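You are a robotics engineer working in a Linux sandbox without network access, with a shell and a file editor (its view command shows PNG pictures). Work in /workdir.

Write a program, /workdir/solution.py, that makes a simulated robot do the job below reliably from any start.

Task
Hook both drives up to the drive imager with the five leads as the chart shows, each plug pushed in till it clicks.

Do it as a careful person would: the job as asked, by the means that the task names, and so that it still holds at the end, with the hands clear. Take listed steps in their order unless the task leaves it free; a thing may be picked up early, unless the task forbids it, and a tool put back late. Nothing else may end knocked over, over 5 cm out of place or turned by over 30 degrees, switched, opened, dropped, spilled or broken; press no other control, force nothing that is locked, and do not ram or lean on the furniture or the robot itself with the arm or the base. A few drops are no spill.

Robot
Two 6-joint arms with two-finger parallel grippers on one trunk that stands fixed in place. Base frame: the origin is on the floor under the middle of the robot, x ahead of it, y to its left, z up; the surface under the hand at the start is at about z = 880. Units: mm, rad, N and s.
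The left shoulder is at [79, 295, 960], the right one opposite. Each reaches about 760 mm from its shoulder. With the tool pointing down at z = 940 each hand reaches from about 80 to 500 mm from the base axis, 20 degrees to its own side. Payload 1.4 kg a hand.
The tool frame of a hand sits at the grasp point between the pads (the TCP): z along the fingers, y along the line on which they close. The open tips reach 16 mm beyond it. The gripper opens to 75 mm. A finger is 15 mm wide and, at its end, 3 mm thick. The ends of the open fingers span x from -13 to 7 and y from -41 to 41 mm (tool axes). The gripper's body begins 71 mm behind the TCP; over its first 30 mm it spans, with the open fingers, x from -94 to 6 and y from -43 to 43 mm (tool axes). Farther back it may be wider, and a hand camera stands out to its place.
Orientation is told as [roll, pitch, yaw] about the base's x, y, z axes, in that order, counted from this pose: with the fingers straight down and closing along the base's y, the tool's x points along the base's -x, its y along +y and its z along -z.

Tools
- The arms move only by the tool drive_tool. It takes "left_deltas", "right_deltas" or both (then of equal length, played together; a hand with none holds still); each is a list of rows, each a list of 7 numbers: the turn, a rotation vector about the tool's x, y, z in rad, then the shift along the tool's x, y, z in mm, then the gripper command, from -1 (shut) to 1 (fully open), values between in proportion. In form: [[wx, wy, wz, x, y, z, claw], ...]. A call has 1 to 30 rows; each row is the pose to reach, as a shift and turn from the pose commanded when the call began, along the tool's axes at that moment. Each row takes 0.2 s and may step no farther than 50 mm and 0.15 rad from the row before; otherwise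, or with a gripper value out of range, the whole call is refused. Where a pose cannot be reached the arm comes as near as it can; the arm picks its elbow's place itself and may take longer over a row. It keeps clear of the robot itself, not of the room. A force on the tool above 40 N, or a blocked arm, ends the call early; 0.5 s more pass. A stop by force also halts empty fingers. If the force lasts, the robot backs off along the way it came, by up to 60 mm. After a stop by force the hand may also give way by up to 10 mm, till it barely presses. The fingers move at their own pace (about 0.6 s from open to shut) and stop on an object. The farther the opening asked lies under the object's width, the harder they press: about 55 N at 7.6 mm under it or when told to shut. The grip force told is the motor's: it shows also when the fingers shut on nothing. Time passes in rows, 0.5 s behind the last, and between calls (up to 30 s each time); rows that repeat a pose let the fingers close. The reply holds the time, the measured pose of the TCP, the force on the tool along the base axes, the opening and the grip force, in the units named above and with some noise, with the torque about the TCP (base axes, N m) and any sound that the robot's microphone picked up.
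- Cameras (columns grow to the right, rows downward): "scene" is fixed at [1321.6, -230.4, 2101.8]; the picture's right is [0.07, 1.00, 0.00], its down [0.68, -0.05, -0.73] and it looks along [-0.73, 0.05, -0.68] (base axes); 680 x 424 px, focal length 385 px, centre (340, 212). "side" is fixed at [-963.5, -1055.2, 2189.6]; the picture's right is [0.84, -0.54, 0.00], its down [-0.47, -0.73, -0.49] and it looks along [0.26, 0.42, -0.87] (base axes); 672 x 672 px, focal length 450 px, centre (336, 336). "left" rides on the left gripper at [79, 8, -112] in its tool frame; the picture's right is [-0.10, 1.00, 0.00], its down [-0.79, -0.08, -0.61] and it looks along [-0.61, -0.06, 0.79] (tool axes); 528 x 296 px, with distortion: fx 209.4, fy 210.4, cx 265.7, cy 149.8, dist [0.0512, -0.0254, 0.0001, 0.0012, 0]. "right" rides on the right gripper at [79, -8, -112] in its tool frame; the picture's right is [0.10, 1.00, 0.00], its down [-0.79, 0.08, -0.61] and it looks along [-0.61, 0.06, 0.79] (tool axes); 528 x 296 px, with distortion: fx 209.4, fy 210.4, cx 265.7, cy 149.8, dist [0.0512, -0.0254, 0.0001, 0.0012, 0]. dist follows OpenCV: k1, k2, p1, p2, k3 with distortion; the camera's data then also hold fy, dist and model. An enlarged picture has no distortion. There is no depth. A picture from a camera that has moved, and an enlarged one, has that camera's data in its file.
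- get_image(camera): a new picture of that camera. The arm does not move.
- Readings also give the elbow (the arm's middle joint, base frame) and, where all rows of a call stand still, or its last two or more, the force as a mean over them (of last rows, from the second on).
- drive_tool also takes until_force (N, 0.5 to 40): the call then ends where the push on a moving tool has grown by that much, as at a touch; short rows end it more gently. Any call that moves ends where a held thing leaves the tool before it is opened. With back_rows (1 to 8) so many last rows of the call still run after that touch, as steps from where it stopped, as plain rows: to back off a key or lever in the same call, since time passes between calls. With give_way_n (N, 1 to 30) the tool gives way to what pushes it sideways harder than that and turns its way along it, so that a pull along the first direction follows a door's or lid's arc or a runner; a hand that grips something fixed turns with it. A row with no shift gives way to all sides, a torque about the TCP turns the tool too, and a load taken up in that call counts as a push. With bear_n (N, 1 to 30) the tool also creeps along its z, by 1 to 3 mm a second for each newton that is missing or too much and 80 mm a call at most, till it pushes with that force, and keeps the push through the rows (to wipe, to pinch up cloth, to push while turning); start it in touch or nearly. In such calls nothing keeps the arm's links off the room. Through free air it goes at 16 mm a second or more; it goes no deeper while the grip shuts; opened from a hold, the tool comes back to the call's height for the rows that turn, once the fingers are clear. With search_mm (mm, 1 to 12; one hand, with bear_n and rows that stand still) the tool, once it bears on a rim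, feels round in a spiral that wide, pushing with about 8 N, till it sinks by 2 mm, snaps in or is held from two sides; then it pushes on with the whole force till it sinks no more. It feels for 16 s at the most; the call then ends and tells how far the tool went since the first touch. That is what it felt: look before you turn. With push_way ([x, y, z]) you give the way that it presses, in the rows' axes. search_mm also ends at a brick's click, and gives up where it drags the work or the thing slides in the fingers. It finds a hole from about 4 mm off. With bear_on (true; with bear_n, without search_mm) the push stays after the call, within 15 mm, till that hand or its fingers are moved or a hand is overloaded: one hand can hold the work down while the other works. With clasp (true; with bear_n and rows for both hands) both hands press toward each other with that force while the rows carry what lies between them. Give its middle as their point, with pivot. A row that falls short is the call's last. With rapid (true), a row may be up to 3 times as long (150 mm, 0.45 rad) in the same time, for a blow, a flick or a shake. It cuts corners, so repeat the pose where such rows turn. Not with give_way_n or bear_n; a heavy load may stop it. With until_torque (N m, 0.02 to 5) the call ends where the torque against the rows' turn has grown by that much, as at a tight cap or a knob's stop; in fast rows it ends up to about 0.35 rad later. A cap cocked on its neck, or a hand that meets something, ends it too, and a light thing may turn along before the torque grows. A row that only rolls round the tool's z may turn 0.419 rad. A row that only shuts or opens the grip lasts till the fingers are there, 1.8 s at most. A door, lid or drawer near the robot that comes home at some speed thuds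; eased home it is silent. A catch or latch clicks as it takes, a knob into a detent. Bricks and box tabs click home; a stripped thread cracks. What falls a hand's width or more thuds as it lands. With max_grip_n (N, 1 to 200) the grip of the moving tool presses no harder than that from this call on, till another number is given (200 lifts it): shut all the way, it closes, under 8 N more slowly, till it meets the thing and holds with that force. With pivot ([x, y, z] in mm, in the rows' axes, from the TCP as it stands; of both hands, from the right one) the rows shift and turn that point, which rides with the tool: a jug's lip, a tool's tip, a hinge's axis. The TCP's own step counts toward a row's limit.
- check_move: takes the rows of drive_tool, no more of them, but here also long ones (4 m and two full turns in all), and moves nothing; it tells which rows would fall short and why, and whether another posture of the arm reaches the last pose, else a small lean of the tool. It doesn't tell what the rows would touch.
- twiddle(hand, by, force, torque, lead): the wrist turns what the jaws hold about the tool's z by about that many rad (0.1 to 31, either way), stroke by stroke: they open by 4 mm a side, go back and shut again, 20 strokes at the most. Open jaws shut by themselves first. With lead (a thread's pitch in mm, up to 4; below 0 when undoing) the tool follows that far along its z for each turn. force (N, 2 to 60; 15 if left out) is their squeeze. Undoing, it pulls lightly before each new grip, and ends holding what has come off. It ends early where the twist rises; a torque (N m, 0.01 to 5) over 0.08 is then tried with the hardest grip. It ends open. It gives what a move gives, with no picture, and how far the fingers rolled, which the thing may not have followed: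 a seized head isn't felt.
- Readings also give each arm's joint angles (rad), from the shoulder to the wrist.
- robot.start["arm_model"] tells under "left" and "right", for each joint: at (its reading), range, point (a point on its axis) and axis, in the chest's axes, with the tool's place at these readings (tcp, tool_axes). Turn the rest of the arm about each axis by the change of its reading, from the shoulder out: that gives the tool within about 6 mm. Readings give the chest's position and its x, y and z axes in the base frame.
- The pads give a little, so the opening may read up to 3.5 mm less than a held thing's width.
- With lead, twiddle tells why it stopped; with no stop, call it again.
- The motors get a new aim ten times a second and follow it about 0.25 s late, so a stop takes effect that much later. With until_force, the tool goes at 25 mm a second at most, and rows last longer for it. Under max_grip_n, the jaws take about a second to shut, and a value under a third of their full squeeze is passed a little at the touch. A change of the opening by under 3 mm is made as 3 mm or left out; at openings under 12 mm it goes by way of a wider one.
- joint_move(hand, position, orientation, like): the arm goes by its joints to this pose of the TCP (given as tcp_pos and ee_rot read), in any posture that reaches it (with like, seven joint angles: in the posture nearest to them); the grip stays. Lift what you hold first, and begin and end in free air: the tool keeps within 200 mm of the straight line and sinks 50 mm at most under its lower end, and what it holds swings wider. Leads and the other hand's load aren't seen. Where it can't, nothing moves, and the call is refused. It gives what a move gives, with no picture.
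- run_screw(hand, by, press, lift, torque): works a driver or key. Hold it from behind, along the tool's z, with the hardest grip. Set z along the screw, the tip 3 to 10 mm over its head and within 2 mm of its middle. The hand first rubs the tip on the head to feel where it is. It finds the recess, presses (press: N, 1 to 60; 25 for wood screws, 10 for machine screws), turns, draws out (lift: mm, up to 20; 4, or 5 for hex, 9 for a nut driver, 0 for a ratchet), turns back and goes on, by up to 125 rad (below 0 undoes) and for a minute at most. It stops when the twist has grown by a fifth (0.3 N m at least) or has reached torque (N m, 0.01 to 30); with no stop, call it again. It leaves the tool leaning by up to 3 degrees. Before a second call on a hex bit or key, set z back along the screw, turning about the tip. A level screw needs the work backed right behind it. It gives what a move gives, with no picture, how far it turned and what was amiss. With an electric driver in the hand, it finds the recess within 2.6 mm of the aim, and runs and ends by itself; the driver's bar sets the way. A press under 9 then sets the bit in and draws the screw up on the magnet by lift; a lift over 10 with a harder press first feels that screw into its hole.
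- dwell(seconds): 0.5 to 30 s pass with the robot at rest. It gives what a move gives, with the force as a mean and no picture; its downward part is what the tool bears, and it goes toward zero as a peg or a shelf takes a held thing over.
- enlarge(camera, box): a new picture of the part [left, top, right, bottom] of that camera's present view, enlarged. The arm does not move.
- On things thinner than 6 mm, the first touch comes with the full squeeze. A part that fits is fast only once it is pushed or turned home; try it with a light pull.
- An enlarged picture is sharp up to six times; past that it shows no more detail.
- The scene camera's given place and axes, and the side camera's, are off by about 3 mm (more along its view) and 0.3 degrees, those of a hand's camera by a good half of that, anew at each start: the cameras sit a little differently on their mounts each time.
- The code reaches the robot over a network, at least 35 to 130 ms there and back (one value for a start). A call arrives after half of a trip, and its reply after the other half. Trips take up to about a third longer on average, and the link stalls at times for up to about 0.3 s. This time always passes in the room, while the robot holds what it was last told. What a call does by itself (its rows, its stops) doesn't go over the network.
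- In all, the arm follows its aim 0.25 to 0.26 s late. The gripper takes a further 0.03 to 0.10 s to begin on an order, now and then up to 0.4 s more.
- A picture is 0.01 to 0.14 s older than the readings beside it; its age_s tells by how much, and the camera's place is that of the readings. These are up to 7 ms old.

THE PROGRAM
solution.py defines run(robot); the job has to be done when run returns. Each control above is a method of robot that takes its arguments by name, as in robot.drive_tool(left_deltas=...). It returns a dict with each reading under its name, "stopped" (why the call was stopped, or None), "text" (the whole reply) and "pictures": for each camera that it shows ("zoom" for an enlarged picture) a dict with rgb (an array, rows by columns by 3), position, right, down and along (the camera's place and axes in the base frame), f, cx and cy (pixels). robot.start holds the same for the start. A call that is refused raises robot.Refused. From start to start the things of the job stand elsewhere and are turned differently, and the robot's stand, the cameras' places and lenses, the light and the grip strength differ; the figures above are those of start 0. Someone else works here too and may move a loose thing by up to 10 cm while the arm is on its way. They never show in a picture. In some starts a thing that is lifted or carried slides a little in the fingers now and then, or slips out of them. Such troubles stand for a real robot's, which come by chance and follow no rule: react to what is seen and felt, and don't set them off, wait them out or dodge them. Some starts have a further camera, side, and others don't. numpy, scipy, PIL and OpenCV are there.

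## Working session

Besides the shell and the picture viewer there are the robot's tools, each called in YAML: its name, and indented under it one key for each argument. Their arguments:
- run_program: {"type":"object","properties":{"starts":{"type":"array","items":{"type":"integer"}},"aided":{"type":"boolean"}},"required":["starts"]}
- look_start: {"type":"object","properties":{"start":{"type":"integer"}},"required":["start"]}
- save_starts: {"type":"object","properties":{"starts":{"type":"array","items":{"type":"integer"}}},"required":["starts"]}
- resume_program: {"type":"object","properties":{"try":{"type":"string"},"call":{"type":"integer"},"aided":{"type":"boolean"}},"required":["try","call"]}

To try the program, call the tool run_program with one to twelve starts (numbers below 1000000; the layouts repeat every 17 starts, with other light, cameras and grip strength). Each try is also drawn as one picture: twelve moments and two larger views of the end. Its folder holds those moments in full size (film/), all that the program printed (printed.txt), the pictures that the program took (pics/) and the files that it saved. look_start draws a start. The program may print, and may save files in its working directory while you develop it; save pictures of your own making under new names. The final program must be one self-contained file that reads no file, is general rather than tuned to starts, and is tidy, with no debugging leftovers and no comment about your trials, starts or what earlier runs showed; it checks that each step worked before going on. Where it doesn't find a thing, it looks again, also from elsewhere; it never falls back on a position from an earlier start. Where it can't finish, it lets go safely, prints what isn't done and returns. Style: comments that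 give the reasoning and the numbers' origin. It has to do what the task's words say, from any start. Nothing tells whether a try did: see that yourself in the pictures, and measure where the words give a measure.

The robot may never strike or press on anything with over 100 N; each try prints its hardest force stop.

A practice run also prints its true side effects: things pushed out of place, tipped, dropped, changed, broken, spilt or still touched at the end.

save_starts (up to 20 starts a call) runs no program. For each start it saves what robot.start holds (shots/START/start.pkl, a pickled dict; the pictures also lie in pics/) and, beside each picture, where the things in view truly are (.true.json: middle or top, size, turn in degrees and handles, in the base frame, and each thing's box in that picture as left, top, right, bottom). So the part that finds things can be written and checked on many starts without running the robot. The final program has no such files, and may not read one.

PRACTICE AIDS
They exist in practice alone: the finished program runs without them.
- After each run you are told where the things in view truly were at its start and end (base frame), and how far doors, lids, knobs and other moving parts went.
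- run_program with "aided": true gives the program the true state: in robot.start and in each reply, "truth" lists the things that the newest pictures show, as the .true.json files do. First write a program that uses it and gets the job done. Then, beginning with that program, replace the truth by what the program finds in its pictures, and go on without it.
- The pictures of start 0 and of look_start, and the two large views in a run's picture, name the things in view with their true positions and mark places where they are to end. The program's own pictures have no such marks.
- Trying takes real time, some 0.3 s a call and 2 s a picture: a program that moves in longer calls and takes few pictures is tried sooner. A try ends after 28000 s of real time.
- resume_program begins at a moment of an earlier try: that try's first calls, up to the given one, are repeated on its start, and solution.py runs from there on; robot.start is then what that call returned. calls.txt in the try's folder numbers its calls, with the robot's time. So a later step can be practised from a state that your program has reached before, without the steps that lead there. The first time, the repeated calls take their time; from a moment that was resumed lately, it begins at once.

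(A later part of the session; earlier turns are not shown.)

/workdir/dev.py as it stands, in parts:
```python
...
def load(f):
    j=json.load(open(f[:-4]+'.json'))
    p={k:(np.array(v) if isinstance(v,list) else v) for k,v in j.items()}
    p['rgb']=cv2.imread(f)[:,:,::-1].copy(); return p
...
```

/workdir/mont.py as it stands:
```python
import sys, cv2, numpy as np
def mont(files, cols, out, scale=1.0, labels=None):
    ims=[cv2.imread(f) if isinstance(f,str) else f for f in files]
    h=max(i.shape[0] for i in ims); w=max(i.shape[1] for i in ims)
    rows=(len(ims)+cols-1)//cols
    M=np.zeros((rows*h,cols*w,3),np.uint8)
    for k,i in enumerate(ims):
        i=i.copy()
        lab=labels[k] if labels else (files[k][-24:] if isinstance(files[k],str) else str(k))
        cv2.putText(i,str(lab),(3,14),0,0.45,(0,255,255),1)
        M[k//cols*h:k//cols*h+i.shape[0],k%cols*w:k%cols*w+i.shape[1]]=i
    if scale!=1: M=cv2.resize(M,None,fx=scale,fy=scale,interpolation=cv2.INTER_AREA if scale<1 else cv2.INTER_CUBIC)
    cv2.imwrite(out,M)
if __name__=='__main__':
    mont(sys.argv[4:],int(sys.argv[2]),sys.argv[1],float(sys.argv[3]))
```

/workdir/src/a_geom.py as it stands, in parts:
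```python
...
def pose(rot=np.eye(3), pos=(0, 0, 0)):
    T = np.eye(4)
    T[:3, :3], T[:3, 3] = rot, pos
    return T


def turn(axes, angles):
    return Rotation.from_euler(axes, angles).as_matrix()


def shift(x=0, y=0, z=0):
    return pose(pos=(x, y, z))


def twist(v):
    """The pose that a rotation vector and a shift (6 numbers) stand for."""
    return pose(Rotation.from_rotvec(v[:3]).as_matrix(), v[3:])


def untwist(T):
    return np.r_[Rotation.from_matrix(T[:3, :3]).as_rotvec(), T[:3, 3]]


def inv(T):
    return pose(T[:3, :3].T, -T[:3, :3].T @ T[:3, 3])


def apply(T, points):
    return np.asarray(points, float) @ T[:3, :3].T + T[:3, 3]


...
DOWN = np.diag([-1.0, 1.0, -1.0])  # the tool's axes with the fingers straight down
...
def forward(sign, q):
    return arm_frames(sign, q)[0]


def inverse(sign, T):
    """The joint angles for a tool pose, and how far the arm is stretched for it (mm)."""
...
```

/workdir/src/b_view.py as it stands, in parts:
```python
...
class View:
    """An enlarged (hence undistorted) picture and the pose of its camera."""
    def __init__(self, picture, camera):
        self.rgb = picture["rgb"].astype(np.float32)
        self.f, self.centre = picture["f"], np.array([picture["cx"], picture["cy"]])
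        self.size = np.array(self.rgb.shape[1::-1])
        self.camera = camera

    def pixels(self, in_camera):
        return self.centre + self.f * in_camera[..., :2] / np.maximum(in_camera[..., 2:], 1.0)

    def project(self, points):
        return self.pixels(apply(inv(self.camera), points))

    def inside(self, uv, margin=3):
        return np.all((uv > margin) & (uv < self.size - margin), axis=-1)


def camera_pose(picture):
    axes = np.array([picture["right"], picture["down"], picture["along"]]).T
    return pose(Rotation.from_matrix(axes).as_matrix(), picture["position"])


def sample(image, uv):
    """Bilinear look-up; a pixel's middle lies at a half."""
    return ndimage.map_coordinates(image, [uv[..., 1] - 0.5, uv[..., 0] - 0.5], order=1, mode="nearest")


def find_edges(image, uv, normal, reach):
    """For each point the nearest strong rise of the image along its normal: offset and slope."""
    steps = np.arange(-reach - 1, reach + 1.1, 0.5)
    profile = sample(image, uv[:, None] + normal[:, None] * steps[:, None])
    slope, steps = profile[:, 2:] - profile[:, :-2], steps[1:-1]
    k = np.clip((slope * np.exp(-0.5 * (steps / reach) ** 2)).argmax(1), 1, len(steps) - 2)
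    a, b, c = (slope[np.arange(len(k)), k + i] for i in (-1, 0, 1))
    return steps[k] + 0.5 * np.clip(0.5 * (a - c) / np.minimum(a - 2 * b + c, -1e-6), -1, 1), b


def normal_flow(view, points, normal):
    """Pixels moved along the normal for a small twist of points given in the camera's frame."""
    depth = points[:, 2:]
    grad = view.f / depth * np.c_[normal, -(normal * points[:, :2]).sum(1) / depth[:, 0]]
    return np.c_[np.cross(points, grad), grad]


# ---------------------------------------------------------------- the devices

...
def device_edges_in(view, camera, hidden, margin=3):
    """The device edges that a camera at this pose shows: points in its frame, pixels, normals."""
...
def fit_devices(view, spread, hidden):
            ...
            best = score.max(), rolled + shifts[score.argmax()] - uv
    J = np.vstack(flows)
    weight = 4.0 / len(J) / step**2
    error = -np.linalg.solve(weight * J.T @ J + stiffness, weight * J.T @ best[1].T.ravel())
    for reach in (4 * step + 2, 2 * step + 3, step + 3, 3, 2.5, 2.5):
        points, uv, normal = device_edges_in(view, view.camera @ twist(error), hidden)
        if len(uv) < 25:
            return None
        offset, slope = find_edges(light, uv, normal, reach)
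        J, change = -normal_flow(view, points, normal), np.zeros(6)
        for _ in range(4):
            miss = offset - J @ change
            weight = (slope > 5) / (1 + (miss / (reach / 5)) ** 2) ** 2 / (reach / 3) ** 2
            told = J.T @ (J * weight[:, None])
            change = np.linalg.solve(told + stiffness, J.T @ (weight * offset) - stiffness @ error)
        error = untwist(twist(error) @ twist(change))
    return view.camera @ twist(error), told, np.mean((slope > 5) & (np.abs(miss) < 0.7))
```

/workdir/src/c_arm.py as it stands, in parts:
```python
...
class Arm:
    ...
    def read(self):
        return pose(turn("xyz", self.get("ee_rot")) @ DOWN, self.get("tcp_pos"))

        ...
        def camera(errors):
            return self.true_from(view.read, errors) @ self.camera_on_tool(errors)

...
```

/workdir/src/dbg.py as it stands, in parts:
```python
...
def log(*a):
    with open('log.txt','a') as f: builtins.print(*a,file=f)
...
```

View /workdir/v/a.png

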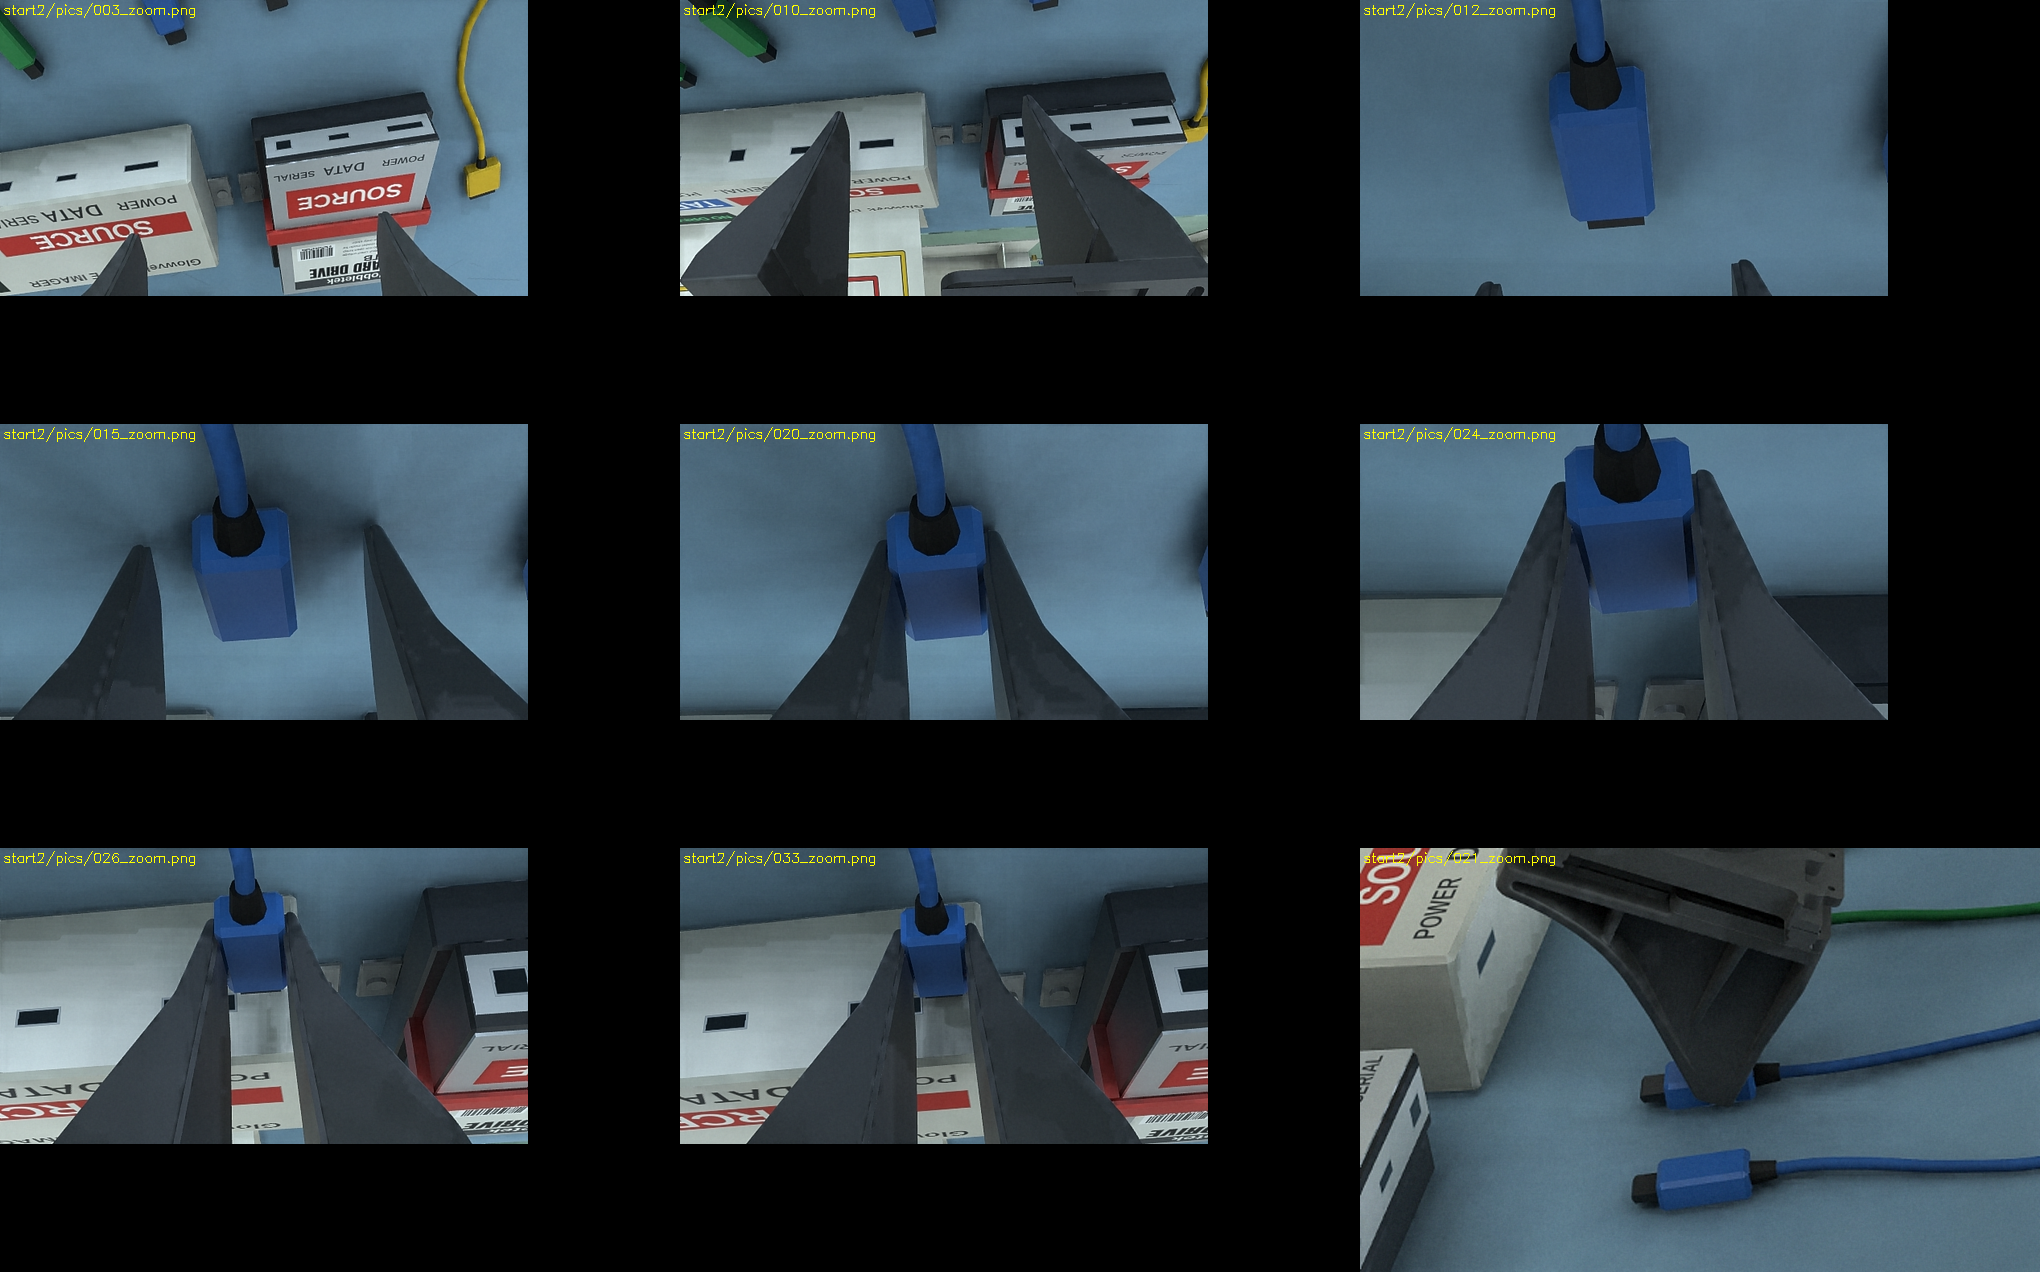

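```bash
cd /workdir; cat > src/b2_plug.py <<'EOF'

# ---------------------------------------------------------------- the plugs

# A plug's frame lies in the middle of its body, x toward its tip, z across its flat faces.
KIND = {"yellow": "power", "red": "data", "blue": "data", "green": "serial"}
WIDTH = {"power": 24.0, "data": 15.0, "serial": 12.0}
TIP = {"power": (19.6, 4.0), "data": (11.0, 3.5), "serial": (8.0, 6.5)}
HALF_BODY, THICKNESS, TIP_LENGTH, BOOT_LENGTH, CHAMFER = 14.0, 11.0, 8.0, 8.0, 1.2
BOOT_RADII, CORD_RADIUS = (3.8, 2.6), 2.0
BENCH_HUE = np.array([-0.21, 0.11])      # ln(red / green) and ln(blue / green) of the bench's mat
# The way from the mat's hue to each lead's, and how far along it a pixel is half in.
HUE = {"blue": ((-0.35, 0.94), 0.16), "green": ((-0.6, -0.8), 0.36),
       "red": ((0.99, 0.1), 0.62), "yellow": ((0.1, -0.99), 0.62)}


def colour_maps(rgb):
    """For each lead's colour, and for black, how surely each pixel has it (0 to 1)."""
    rgb = cv2.GaussianBlur(rgb, (0, 0), 0.6)
    hue = np.log((rgb[..., ::2] + 6) / (rgb[..., 1:2] + 6)) - BENCH_HUE
    mat = np.linalg.norm(hue, axis=2) < 0.12
    if mat.mean() > 0.05:
        hue -= np.median(hue[mat], axis=0)
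    a, b = hue[..., 0], hue[..., 1]
    sector = {"blue": b > 0.6 * a, "green": (a < 0) & (b < 0.2 * a),
              "red": b > -0.7 * a, "yellow": (a > 0) & (b < -0.9 * a)}
    maps = {colour: np.clip(hue @ np.array(way, np.float32) / half - 0.5, 0, 1) * sector[colour]
            for colour, (way, half) in HUE.items()}
    level = np.median(rgb[mat].max(1)) if mat.mean() > 0.05 else 130.0
    maps["black"] = np.clip(1.8 - 4.0 * rgb.max(2) / level, 0, 1)
    return maps


def plug_parts(kind):
    """The corners of three convex solids: boot, body and tip."""
    signs = np.array([(x, y, z) for x in (-1, 1) for y in (-1, 1) for z in (-1, 1)])
    half = np.array([HALF_BODY, WIDTH[kind] / 2, THICKNESS / 2])
    body = np.vstack([signs * (half - CHAMFER * (1 - e)) for e in np.eye(3)])
    tip = signs * np.r_[TIP_LENGTH, TIP[kind]] / 2 + [HALF_BODY + TIP_LENGTH / 2, 0, 0]
    boot = np.array([(x, r * np.cos(a), r * np.sin(a)) for a in np.arange(12) * np.pi / 6
                     for x, r in zip((-HALF_BODY, -HALF_BODY - BOOT_LENGTH), BOOT_RADII)])
    return boot, body, tip


PARTS = {kind: plug_parts(kind) for kind in WIDTH}


def plug_outline(view, plug, kind):
    """Points on the plug's visible outlines (its own frame), their pixels, the inward normals
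    there, and which of them belong to the coloured body."""
    to_camera = inv(view.camera) @ plug
    eye = inv(to_camera)[:3, 3]
    order = (0, 1, 2) if eye[0] < -HALF_BODY else (2, 1, 0) if eye[0] > HALF_BODY else (1, 0, 2)
    mm = view.f / max(to_camera[2, 3], 1)
    found, nearer = [], []
    for k in order:
        corners = PARTS[kind][k]
        uv = view.pixels(apply(to_camera, corners))
        ring = cv2.convexHull(uv.astype(np.float32), returnPoints=False).ravel()
        side = uv[np.roll(ring, -1)] - uv[ring]
        length = np.linalg.norm(side, axis=1) + 1e-9
        inward = side[:, ::-1] * [-1, 1] / length[:, None]
        ends = np.cumsum(length)
        run = np.arange(0.5 * mm, ends[-1], mm)
        i = np.searchsorted(ends, run)
        share = ((ends[i] - run) / length[i])[:, None]
        points = corners[ring][i] * share + corners[np.roll(ring, -1)][i] * (1 - share)
        pixels = view.pixels(apply(to_camera, points))
        keep = points[:, 0] > -HALF_BODY - BOOT_LENGTH + 0.5       # the cord leaves there
        for start, normal in nearer:
            keep &= ((pixels[:, None] - start) * normal).sum(2).min(1) < -0.5 * mm
        nearer.append((uv[ring], inward))
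        found.append(np.c_[points, pixels, inward[i], np.full(len(i), k == 1)][keep])
    points, pixels, inward, coloured = np.split(np.vstack(found), [3, 5, 7], axis=1)
    return points, pixels, inward, coloured[:, 0] > 0


def fit_plug(view, colour, plug, spread, reach_mm=3.0):
    """Refine a plug's pose on its outlines. spread is the covariance of the guess's error (a twist
    in its own frame). Gives the pose and the share of the outline that was found."""
    stiffness, error = np.linalg.inv(spread), np.zeros(6)
    mm = view.f / max(apply(inv(view.camera), plug[:3, 3])[2], 1)
    noise = max(0.5, 0.15 * mm)
    for reach in np.maximum(mm * np.geomspace(reach_mm, 0.6, 6), 2.0):
        now = plug @ twist(error)
        points, uv, inward, coloured = plug_outline(view, now, KIND[colour])
        offset, slope = np.where(coloured, *(find_edges(view.maps[c], uv, inward, reach) for c in (colour, "black")))
        usable = view.inside(uv) & (slope > 0.12)
        to_camera = inv(view.camera) @ now
        grad = normal_flow(view, apply(to_camera, points), inward)[:, 3:] @ to_camera[:3, :3]
        J, change = np.c_[np.cross(points, grad), grad], np.zeros(6)
        for scale in np.array([2.0, 1.4, 1.0, 1.0]) * max(reach / 4, noise):
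            miss = offset - J @ change
            weight = usable / (1 + (miss / scale) ** 2) ** 2 / scale**2 / 3
            change = np.linalg.solve(J.T @ (J * weight[:, None]) + stiffness,
                                     J.T @ (weight * offset) - stiffness @ error)
        error = untwist(twist(error) @ twist(change))
    return plug @ twist(error), np.mean(usable & (np.abs(miss) < 2.2 * noise))
EOF
python3 - <<'EOF'
import re
s=open('/workdir/src/b_view.py').read()
s=s.replace('''        self.camera = camera

    def pixels''','''        self.camera = camera
        self.maps = colour_maps(self.rgb)

    def pixels''')
open('/workdir/src/b_view.py','w').write(s)
EOF
cat > t1.py <<'EOF'
exec(open('src/a_geom.py').read()+open('src/b_view.py').read()+open('src/b2_plug.py').read())
import glob
from dev import *
ims=[]
for f in ['runs/007_start2/pics/%03d_zoom.png'%k for k in (3,12,15,20,24,26)]+['runs/006_start2/pics/%03d_zoom.png'%k for k in (59,64,68,73,80,84,89,94)]:
    p=load(f); v=View(p,np.eye(4)); m=v.maps
    o=np.zeros(v.rgb.shape,np.float32)+128
    for c,col in (('black',(0,0,0)),('blue',(255,0,0)),('green',(0,255,0)),('red',(0,0,255)),('yellow',(0,255,255))):
        o=o*(1-m[c][...,None])+m[c][...,None]*np.array(col)
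    ims+= [p['rgb'][:,:,::-1].copy(),o.astype(np.uint8)]
mont(ims,4,'v/a.png',0.9)
EOF
python3 t1.py
```

```text
(no output)
```

View /workdir/v/a.png

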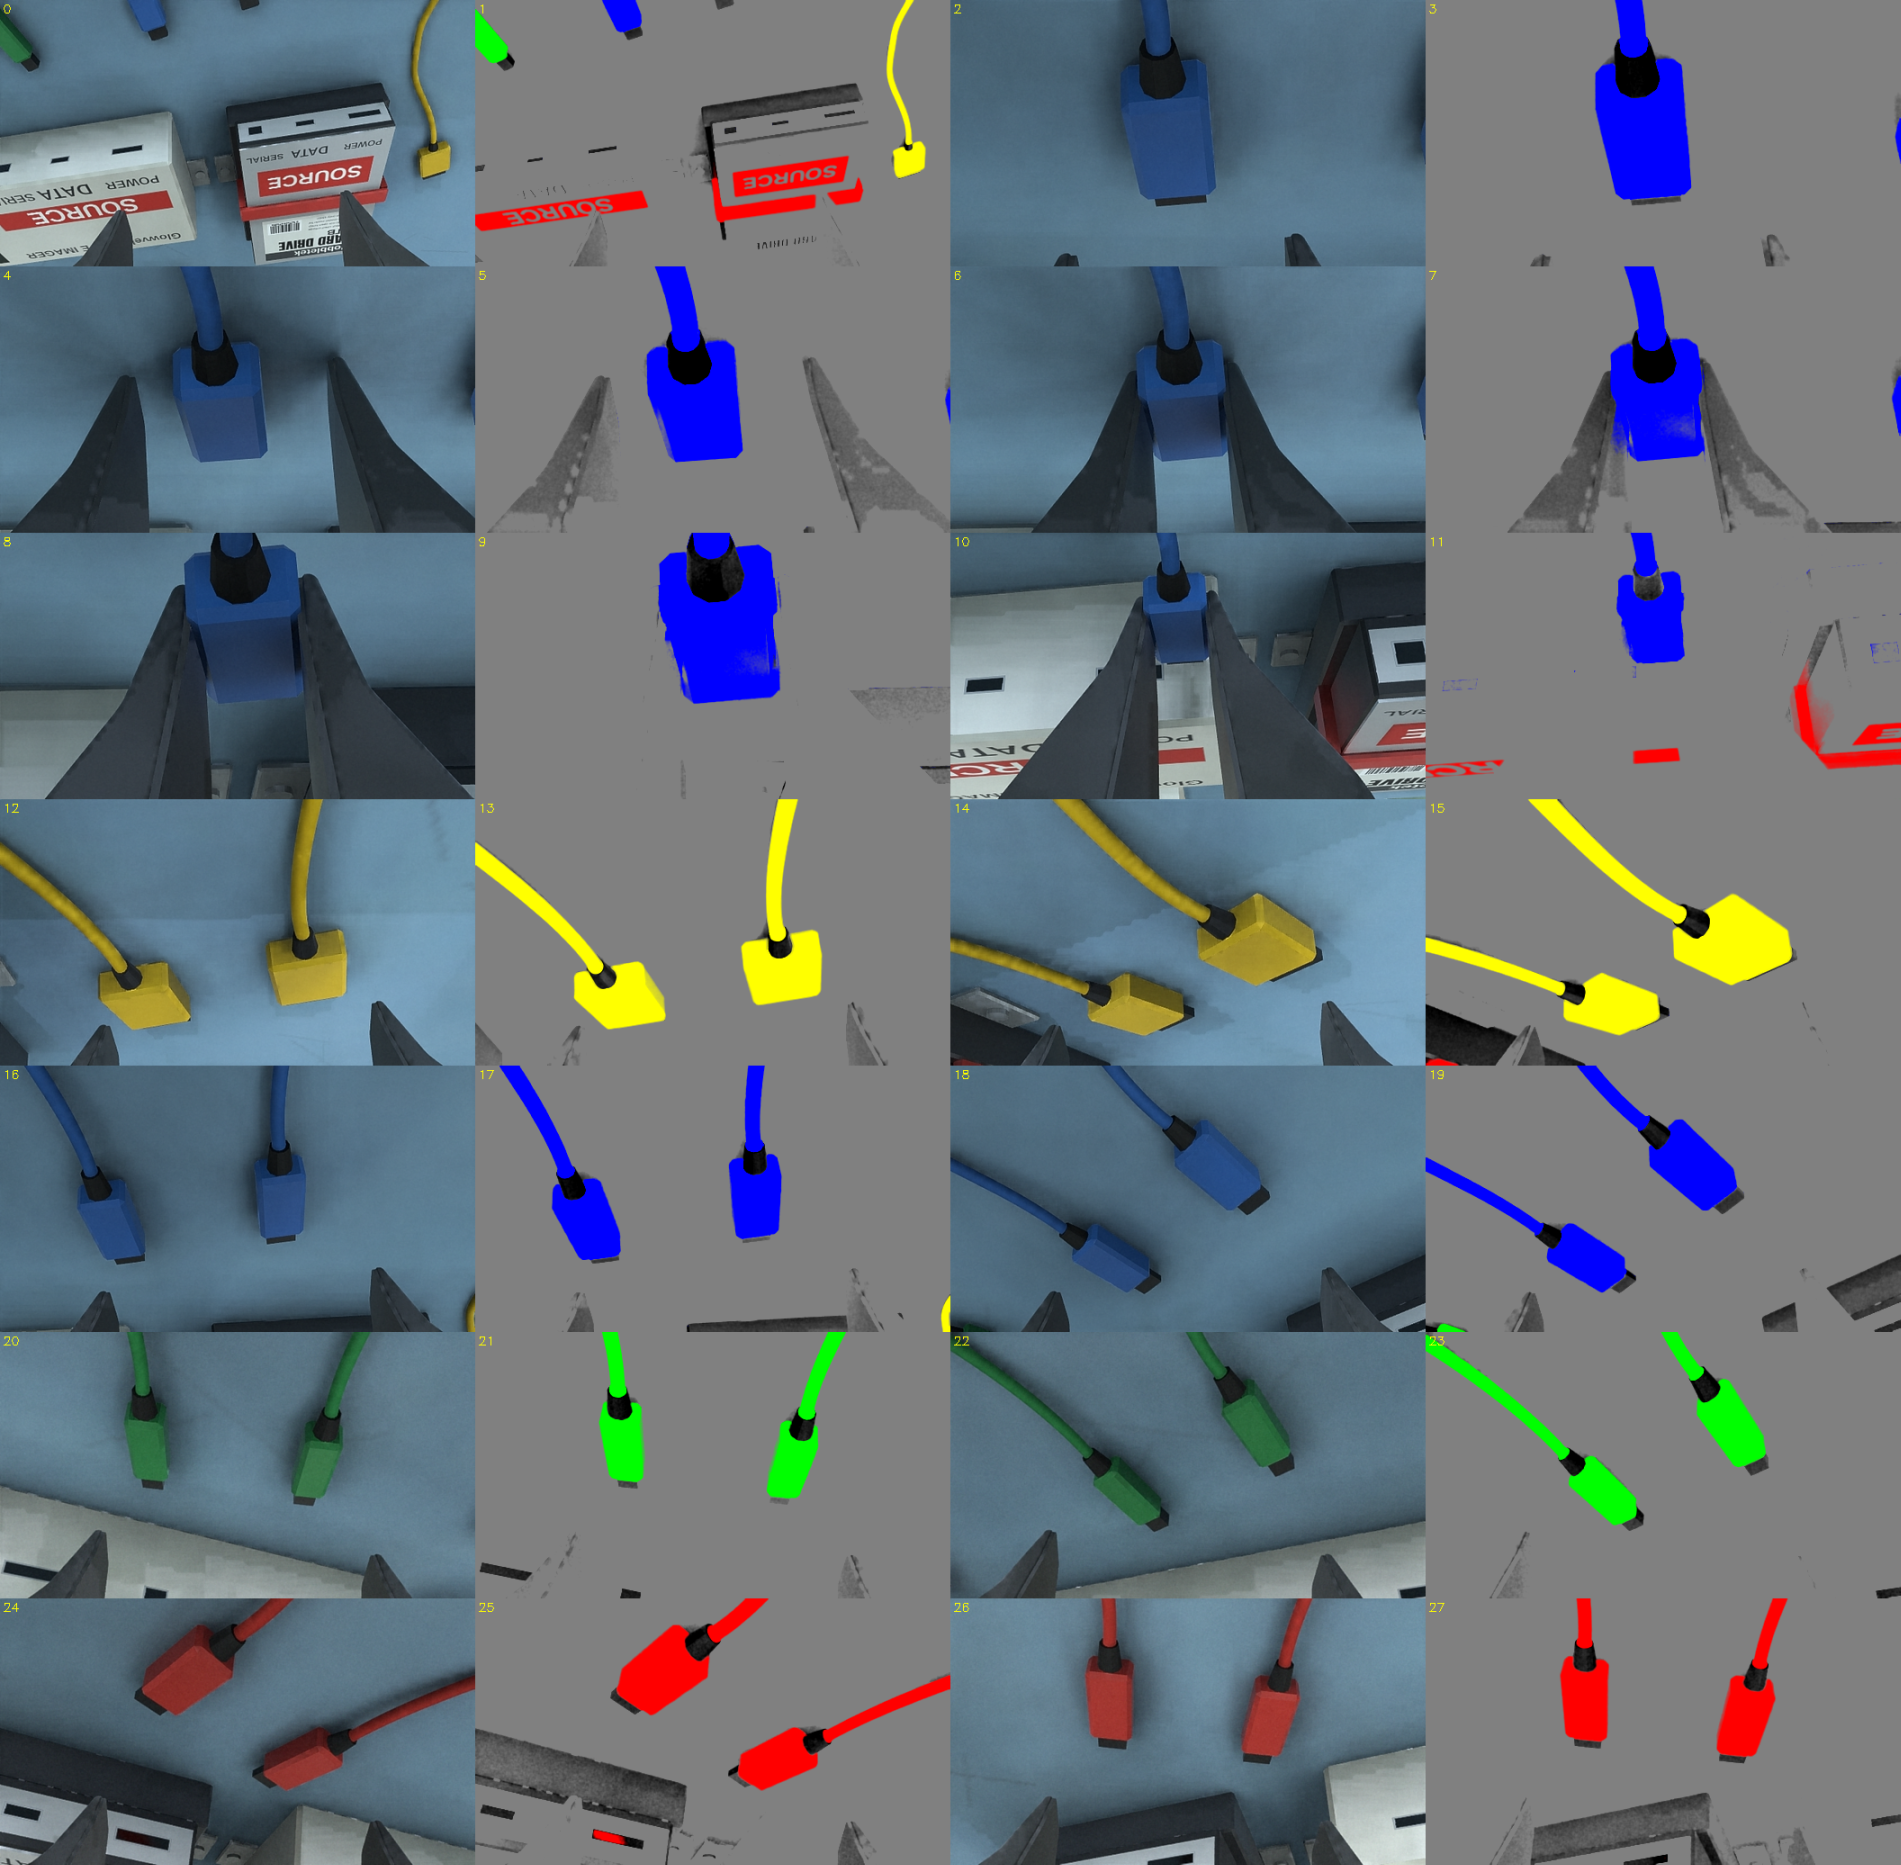

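```bash
cd /workdir; python3 - <<'EOF'
s=open('/workdir/src/b_view.py').read()
a=s.index('def sample(image, uv):'); b=s.index('def normal_flow')
s=s[:a]+'''def sample(image, uv):
    """Bilinear look-up; a pixel's middle lies at a half."""
    grid = (uv.reshape(len(uv), -1, 2) - 0.5).astype(np.float32)
    values = cv2.remap(image, grid, None, cv2.INTER_LINEAR, borderMode=cv2.BORDER_REPLICATE)
    return values.reshape(uv.shape[:-1] + image.shape[2:])


def rises(image, uv, normal, reach, span=0.5):
    """The image's rise over twice span pixels, every half pixel along each point's normal."""
    steps = np.arange(-np.ceil(reach), np.ceil(reach) + 0.1, 0.5)[:, None]
    ahead, behind = (sample(image, uv[:, None] + normal[:, None] * (steps + d)) for d in (span, -span))
    return ahead - behind


def nearest_peaks(rise):
    """Where each row of rises peaks (pixels from its middle), the near peak preferred, and how high."""
    steps = (np.arange(rise.shape[1]) - rise.shape[1] // 2) / 2
    k = np.clip((rise * np.exp(-0.5 * (steps / steps[-1]) ** 2)).argmax(1), 1, len(steps) - 2)
    a, b, c = (rise[np.arange(len(k)), k + i] for i in (-1, 0, 1))
    return steps[k] + 0.5 * np.clip(0.5 * (a - c) / np.minimum(a - 2 * b + c, -1e-6), -1, 1), b


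'''+s[b:]
s=s.replace("find_edges(light, uv, normal, reach)","nearest_peaks(rises(light, uv, normal, reach + 0.5))")
s=s.replace('''    def inside(self''','''    def on_level(self, uv, z):
        """Where these pixels' rays meet the level z; nowhere (nan) if they don't."""
        rays = np.dstack([(uv - self.centre) / self.f, np.ones(uv.shape[:-1])]) if uv.ndim == 3 else \\
            np.append((uv - self.centre) / self.f, np.ones(uv.shape[:-1] + (1,)), axis=-1)
        rays = rays @ self.camera[:3, :3].T
        depth = (z - self.camera[2, 3]) / np.where(rays[..., 2:] < -0.05, rays[..., 2:], np.nan)
        return self.camera[:3, 3] + rays * depth

    def inside(self''')
s=s.replace('''        rays = np.dstack([(uv - self.centre) / self.f, np.ones(uv.shape[:-1])]) if uv.ndim == 3 else \\
            np.append((uv - self.centre) / self.f, np.ones(uv.shape[:-1] + (1,)), axis=-1)
''','''        rays = np.append((uv - self.centre) / self.f, np.ones(uv.shape[:-1] + (1,)), axis=-1)
''')
open('/workdir/src/b_view.py','w').write(s)
s=open('/workdir/src/b2_plug.py').read()
s=s.replace('''np.clip(1.8 - 4.0 * rgb.max(2) / level, 0, 1)''','''np.clip(np.log(level / (rgb.max(2) + 1)) - 0.3, 0, 1)''')
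s=s.replace('(-0.35, 0.94), 0.16','(-0.2, 0.98), 0.16')
s=s.replace('''        offset, slope = np.where(coloured, *(find_edges(view.maps[c], uv, inward, reach) for c in (colour, "black")))
        usable = view.inside(uv) & (slope > 0.12)
''','''        # The maps tell which edge is the plug's, the picture itself tells exactly where it is.
        gate = np.where(coloured[:, None], *(rises(view.maps[c], uv, inward, reach, 2) for c in (colour, "black")))
        contrast = np.linalg.norm(rises(view.soft, uv, inward, reach), axis=2)
        offset, rise = nearest_peaks(np.clip(2 * gate - 0.2, 0, 1) * np.sqrt(contrast))
        usable = view.inside(uv) & (rise > 0.8)
''')
s+='''

def lying(x, y, yaw, kind, on_side=False):
    """The pose of a plug that rests on the bench."""
    return pose(turn("ZX", [yaw, on_side * np.pi / 2]), (x, y, (WIDTH[kind] if on_side else THICKNESS) / 2))


def cord_leaves(view, colour, plug):
    """How much more of the lead's colour lies behind the boot than ahead of the tip (-1 to 1)."""
    def most(x):
        across = [[(x * (HALF_BODY + 8 + d), y, -1) for y in np.linspace(-d, d, 7) / 2] for d in (3, 5, 8, 11)]
        return sample(view.maps[colour], view.project(apply(plug, across))).max(1).mean()
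    return most(-1) - most(1)


def plug_at(view, colour, near, slack=11):
    """The plug of this colour that lies within slack (mm) of a point: its pose and how well it fits."""
    kind, mm = KIND[colour], view.f / apply(inv(view.camera), near)[2]
    maps = [cv2.GaussianBlur(view.maps[c], (0, 0), 0.8 * mm) for c in (colour, "black")]
    shifts = np.stack(np.meshgrid(*[np.arange(-slack, slack + 0.1, 1.6)] * 2), -1).reshape(-1, 2) * mm
    guesses = []
    for yaw in np.arange(24) * np.pi / 12:
        plug = lying(*near[:2], yaw, kind)
        _, uv, inward, coloured = plug_outline(view, plug, kind)
        inner, outer = (np.where(coloured[:, None], *(sample(m, (uv + d * mm * inward)[:, None] + shifts) for m in maps))
                        for d in (1.5, -1.5))
        score = (inner - outer).mean(0)
        middle = view.on_level(view.project(plug[:3, 3]) + shifts[score.argmax()], plug[2, 3])
        if np.isfinite(middle).all():
            guesses.append((score.max() + 0.2 * cord_leaves(view, colour, lying(*middle[:2], yaw, kind)), yaw, middle))
    best = (None, 0.0)
    if guesses:
        _, yaw, middle = max(guesses, key=lambda guess: guess[0])
        for on_side in (False, True):
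            plug, share = fit_plug(view, colour, lying(*middle[:2], yaw, kind, on_side), ON_BENCH[on_side], 4)
            if share - 0.08 * on_side > best[1]:
                best = plug, share
    return best


def find_plugs(view, colour):
    """All plugs of this colour that lie on the bench in this view: their poses and fits."""
    uv = np.stack(np.meshgrid(*[np.arange(n) + 0.5 for n in view.size]), -1)
    places = view.on_level(uv, THICKNESS / 2)
    depth = np.nan_to_num((places - view.camera[:3, 3]) @ view.camera[:3, 2])
    # Only a plug's body holds a disc of 4.2 mm radius: the cords are 4 mm thick.
    room = ndimage.distance_transform_edt(view.maps[colour] > 0.5) * depth / view.f
    room[(depth > view.f * 2.0) | (room > 18)] = 0
    found = []
    for _ in range(6):
        v, u = np.unravel_index(room.argmax(), room.shape)
        if room[v, u] < 4.2:
            break
        near = np.linalg.norm(places - places[v, u], axis=2) < 14
        plug, share = plug_at(view, colour, places[near & (room > 0.8 * room[v, u])].mean(0))
        room[near] = 0
        if share > 0.5 and all(np.linalg.norm((plug - other)[:3, 3]) > 8 for other, _ in found):
            found.append((plug, share))
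            room[np.linalg.norm(places - plug[:3, 3], axis=2) < 16] = 0
    return found
'''
s=s.replace('''PARTS = {kind: plug_parts(kind) for kind in WIDTH}
''','''PARTS = {kind: plug_parts(kind) for kind in WIDTH}
# How unsure a guess is of a plug that lies flat, and of one on its side (rad and mm).
ON_BENCH = [np.diag(np.array(s) ** 2) for s in ([0.1, 0.06, 0.3, 5, 5, 1.5], [0.1, 0.3, 0.06, 5, 1.5, 5])]
''')
open('/workdir/src/b2_plug.py','w').write(s)
s=open('/workdir/src/b_view.py').read()
s=s.replace("self.maps = colour_maps(self.rgb)","self.soft = cv2.GaussianBlur(self.rgb, (0, 0), 0.7)\n        self.maps = colour_maps(self.soft)")
open('/workdir/src/b_view.py','w').write(s)
s=open('/workdir/src/b2_plug.py').read()
s=s.replace("    rgb = cv2.GaussianBlur(rgb, (0, 0), 0.6)\n","")
open('/workdir/src/b2_plug.py','w').write(s)
EOF
cat >> src/dbg.py <<'EOF'
def pstr(T):
    return f"{T[:3,3].round(1)} ypr {Rotation.from_matrix(T[:3,:3]).as_euler('ZYX',degrees=True).round(1)}"
def overlay(view,plugs,name=None,k=2,devices=False):
    im=cv2.resize(view.rgb[:,:,::-1].astype(np.uint8),None,fx=k,fy=k,interpolation=cv2.INTER_CUBIC)
    for colour,T,*rest in plugs:
        _,uv,_,c=plug_outline(view,T,KIND[colour])
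        for p,cc in zip(uv,c): cv2.circle(im,tuple(np.clip((p*k-0.5)*8,-9e4,9e4).round().astype(int).tolist()),7,(255,255,255) if cc else (255,0,255),-1,cv2.LINE_AA,3)
        if rest: cv2.putText(im,'%.2f'%rest[0],tuple(np.clip(view.project(T[:3,3])*k,-9e3,9e3).astype(int).tolist()),0,0.4,(255,255,0),1)
    if devices:
        for p in device_edges_in(view,view.camera,np.zeros(view.size[::-1],np.float32))[1]: cv2.circle(im,tuple(((p*k-0.5)*8).round().astype(int).tolist()),6,(0,255,0),-1,cv2.LINE_AA,3)
    if name: cv2.imwrite(name,im)
    return im
EOF
cat > t1.py <<'EOF'
exec(open('src/a_geom.py').read()+open('src/b_view.py').read()+open('src/b2_plug.py').read()+open('src/dbg.py').read())
import glob,time
from dev import *
ims=[]
err=np.array([-0.01,0,-0.01,0.07,0,-0.04]); O=np.array([515.6,-81.6,742.7])
st=pickle.load(open('shots/2/start.pkl','rb'))
mount=inv(pose(turn('xyz',st['left_ee_rot'])@DOWN,st['left_tcp_pos']))@camera_pose(st['pictures']['left'])
for f in ['runs/007_start2/pics/%03d_zoom.png'%k for k in (3,12,15,20)]+['runs/006_start2/pics/%03d_zoom.png'%k for k in (59,64,68,73,80,84)]:
    p=load(f); read=camera_pose(p)@inv(mount)
    cam=shift(*-O)@forward(1,inverse(1,read)[0]+err)@mount
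    v=View(p,cam); t=time.time(); F=[]
    for c in KIND:
        for T,sh in find_plugs(v,c): F.append((c,T,sh)); print(f[-12:],c,pstr(T),round(sh,2))
    print('   t',round(time.time()-t,2))
    ims.append(overlay(v,F))
mont(ims,2,'v/a.png',0.8)
EOF
python3 t1.py
```

```text
003_zoom.png yellow [ 94.  330.    5.4] ypr [16.2 -0.2 -0.8] 0.87
003_zoom.png red [98.2 76.7  5.2] ypr [90.6 -0.1  4.5] 0.54
003_zoom.png green [-64.4  36.1   5.4] ypr [13.5  2.  -2.4] 0.57
   t 1.21
012_zoom.png blue [-72.6 119.    7.4] ypr [9.4 0.7 0.4] 0.84
   t 0.22
015_zoom.png blue [-69.  119.2   6.7] ypr [10.3 -1.6  0.1] 0.72
   t 0.22
020_zoom.png blue [-69.1 122.1   6.7] ypr [10.  -2.3 -1. ] 0.63
   t 0.22
059_zoom.png yellow [ 93.  330.    6.6] ypr [16.4 -0.5 -0. ] 0.74
059_zoom.png yellow [ 73.6 384.2   8.5] ypr [16.5  0.9  0.1] 0.88
   t 0.51
064_zoom.png yellow [ 75.4 384.6   6.9] ypr [15.4  0.3 -0.6] 0.72
064_zoom.png yellow [ 93.  328.6   6. ] ypr [16.1 -0.4 -0.1] 0.86
   t 0.6
068_zoom.png blue [-72.8 119.1   7.7] ypr [ 9.2  1.  -0.2] 0.88
068_zoom.png blue [-81.6 175.4   7.2] ypr [ 9.   0.8 -2.3] 0.86
   t 0.24
073_zoom.png blue [-80.8 176.4   6.8] ypr [9.2 0.2 2.3] 0.92
073_zoom.png blue [-71.  119.3   6.1] ypr [ 9.3 -0.3  1. ] 0.84
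   t 0.24
080_zoom.png green [-66.4  53.2   4.3] ypr [11.2  4.3  5.8] 0.62
080_zoom.png green [-63.1  -1.6   4.9] ypr [10.   6.6 -3.4] 0.7
   t 0.24
084_zoom.png green [-63.   53.3   5.2] ypr [9.5 3.1 1.8] 0.79
084_zoom.png green [-56.3  -0.4   4.5] ypr [10.2  2.  83.2] 0.75
   t 0.32
```

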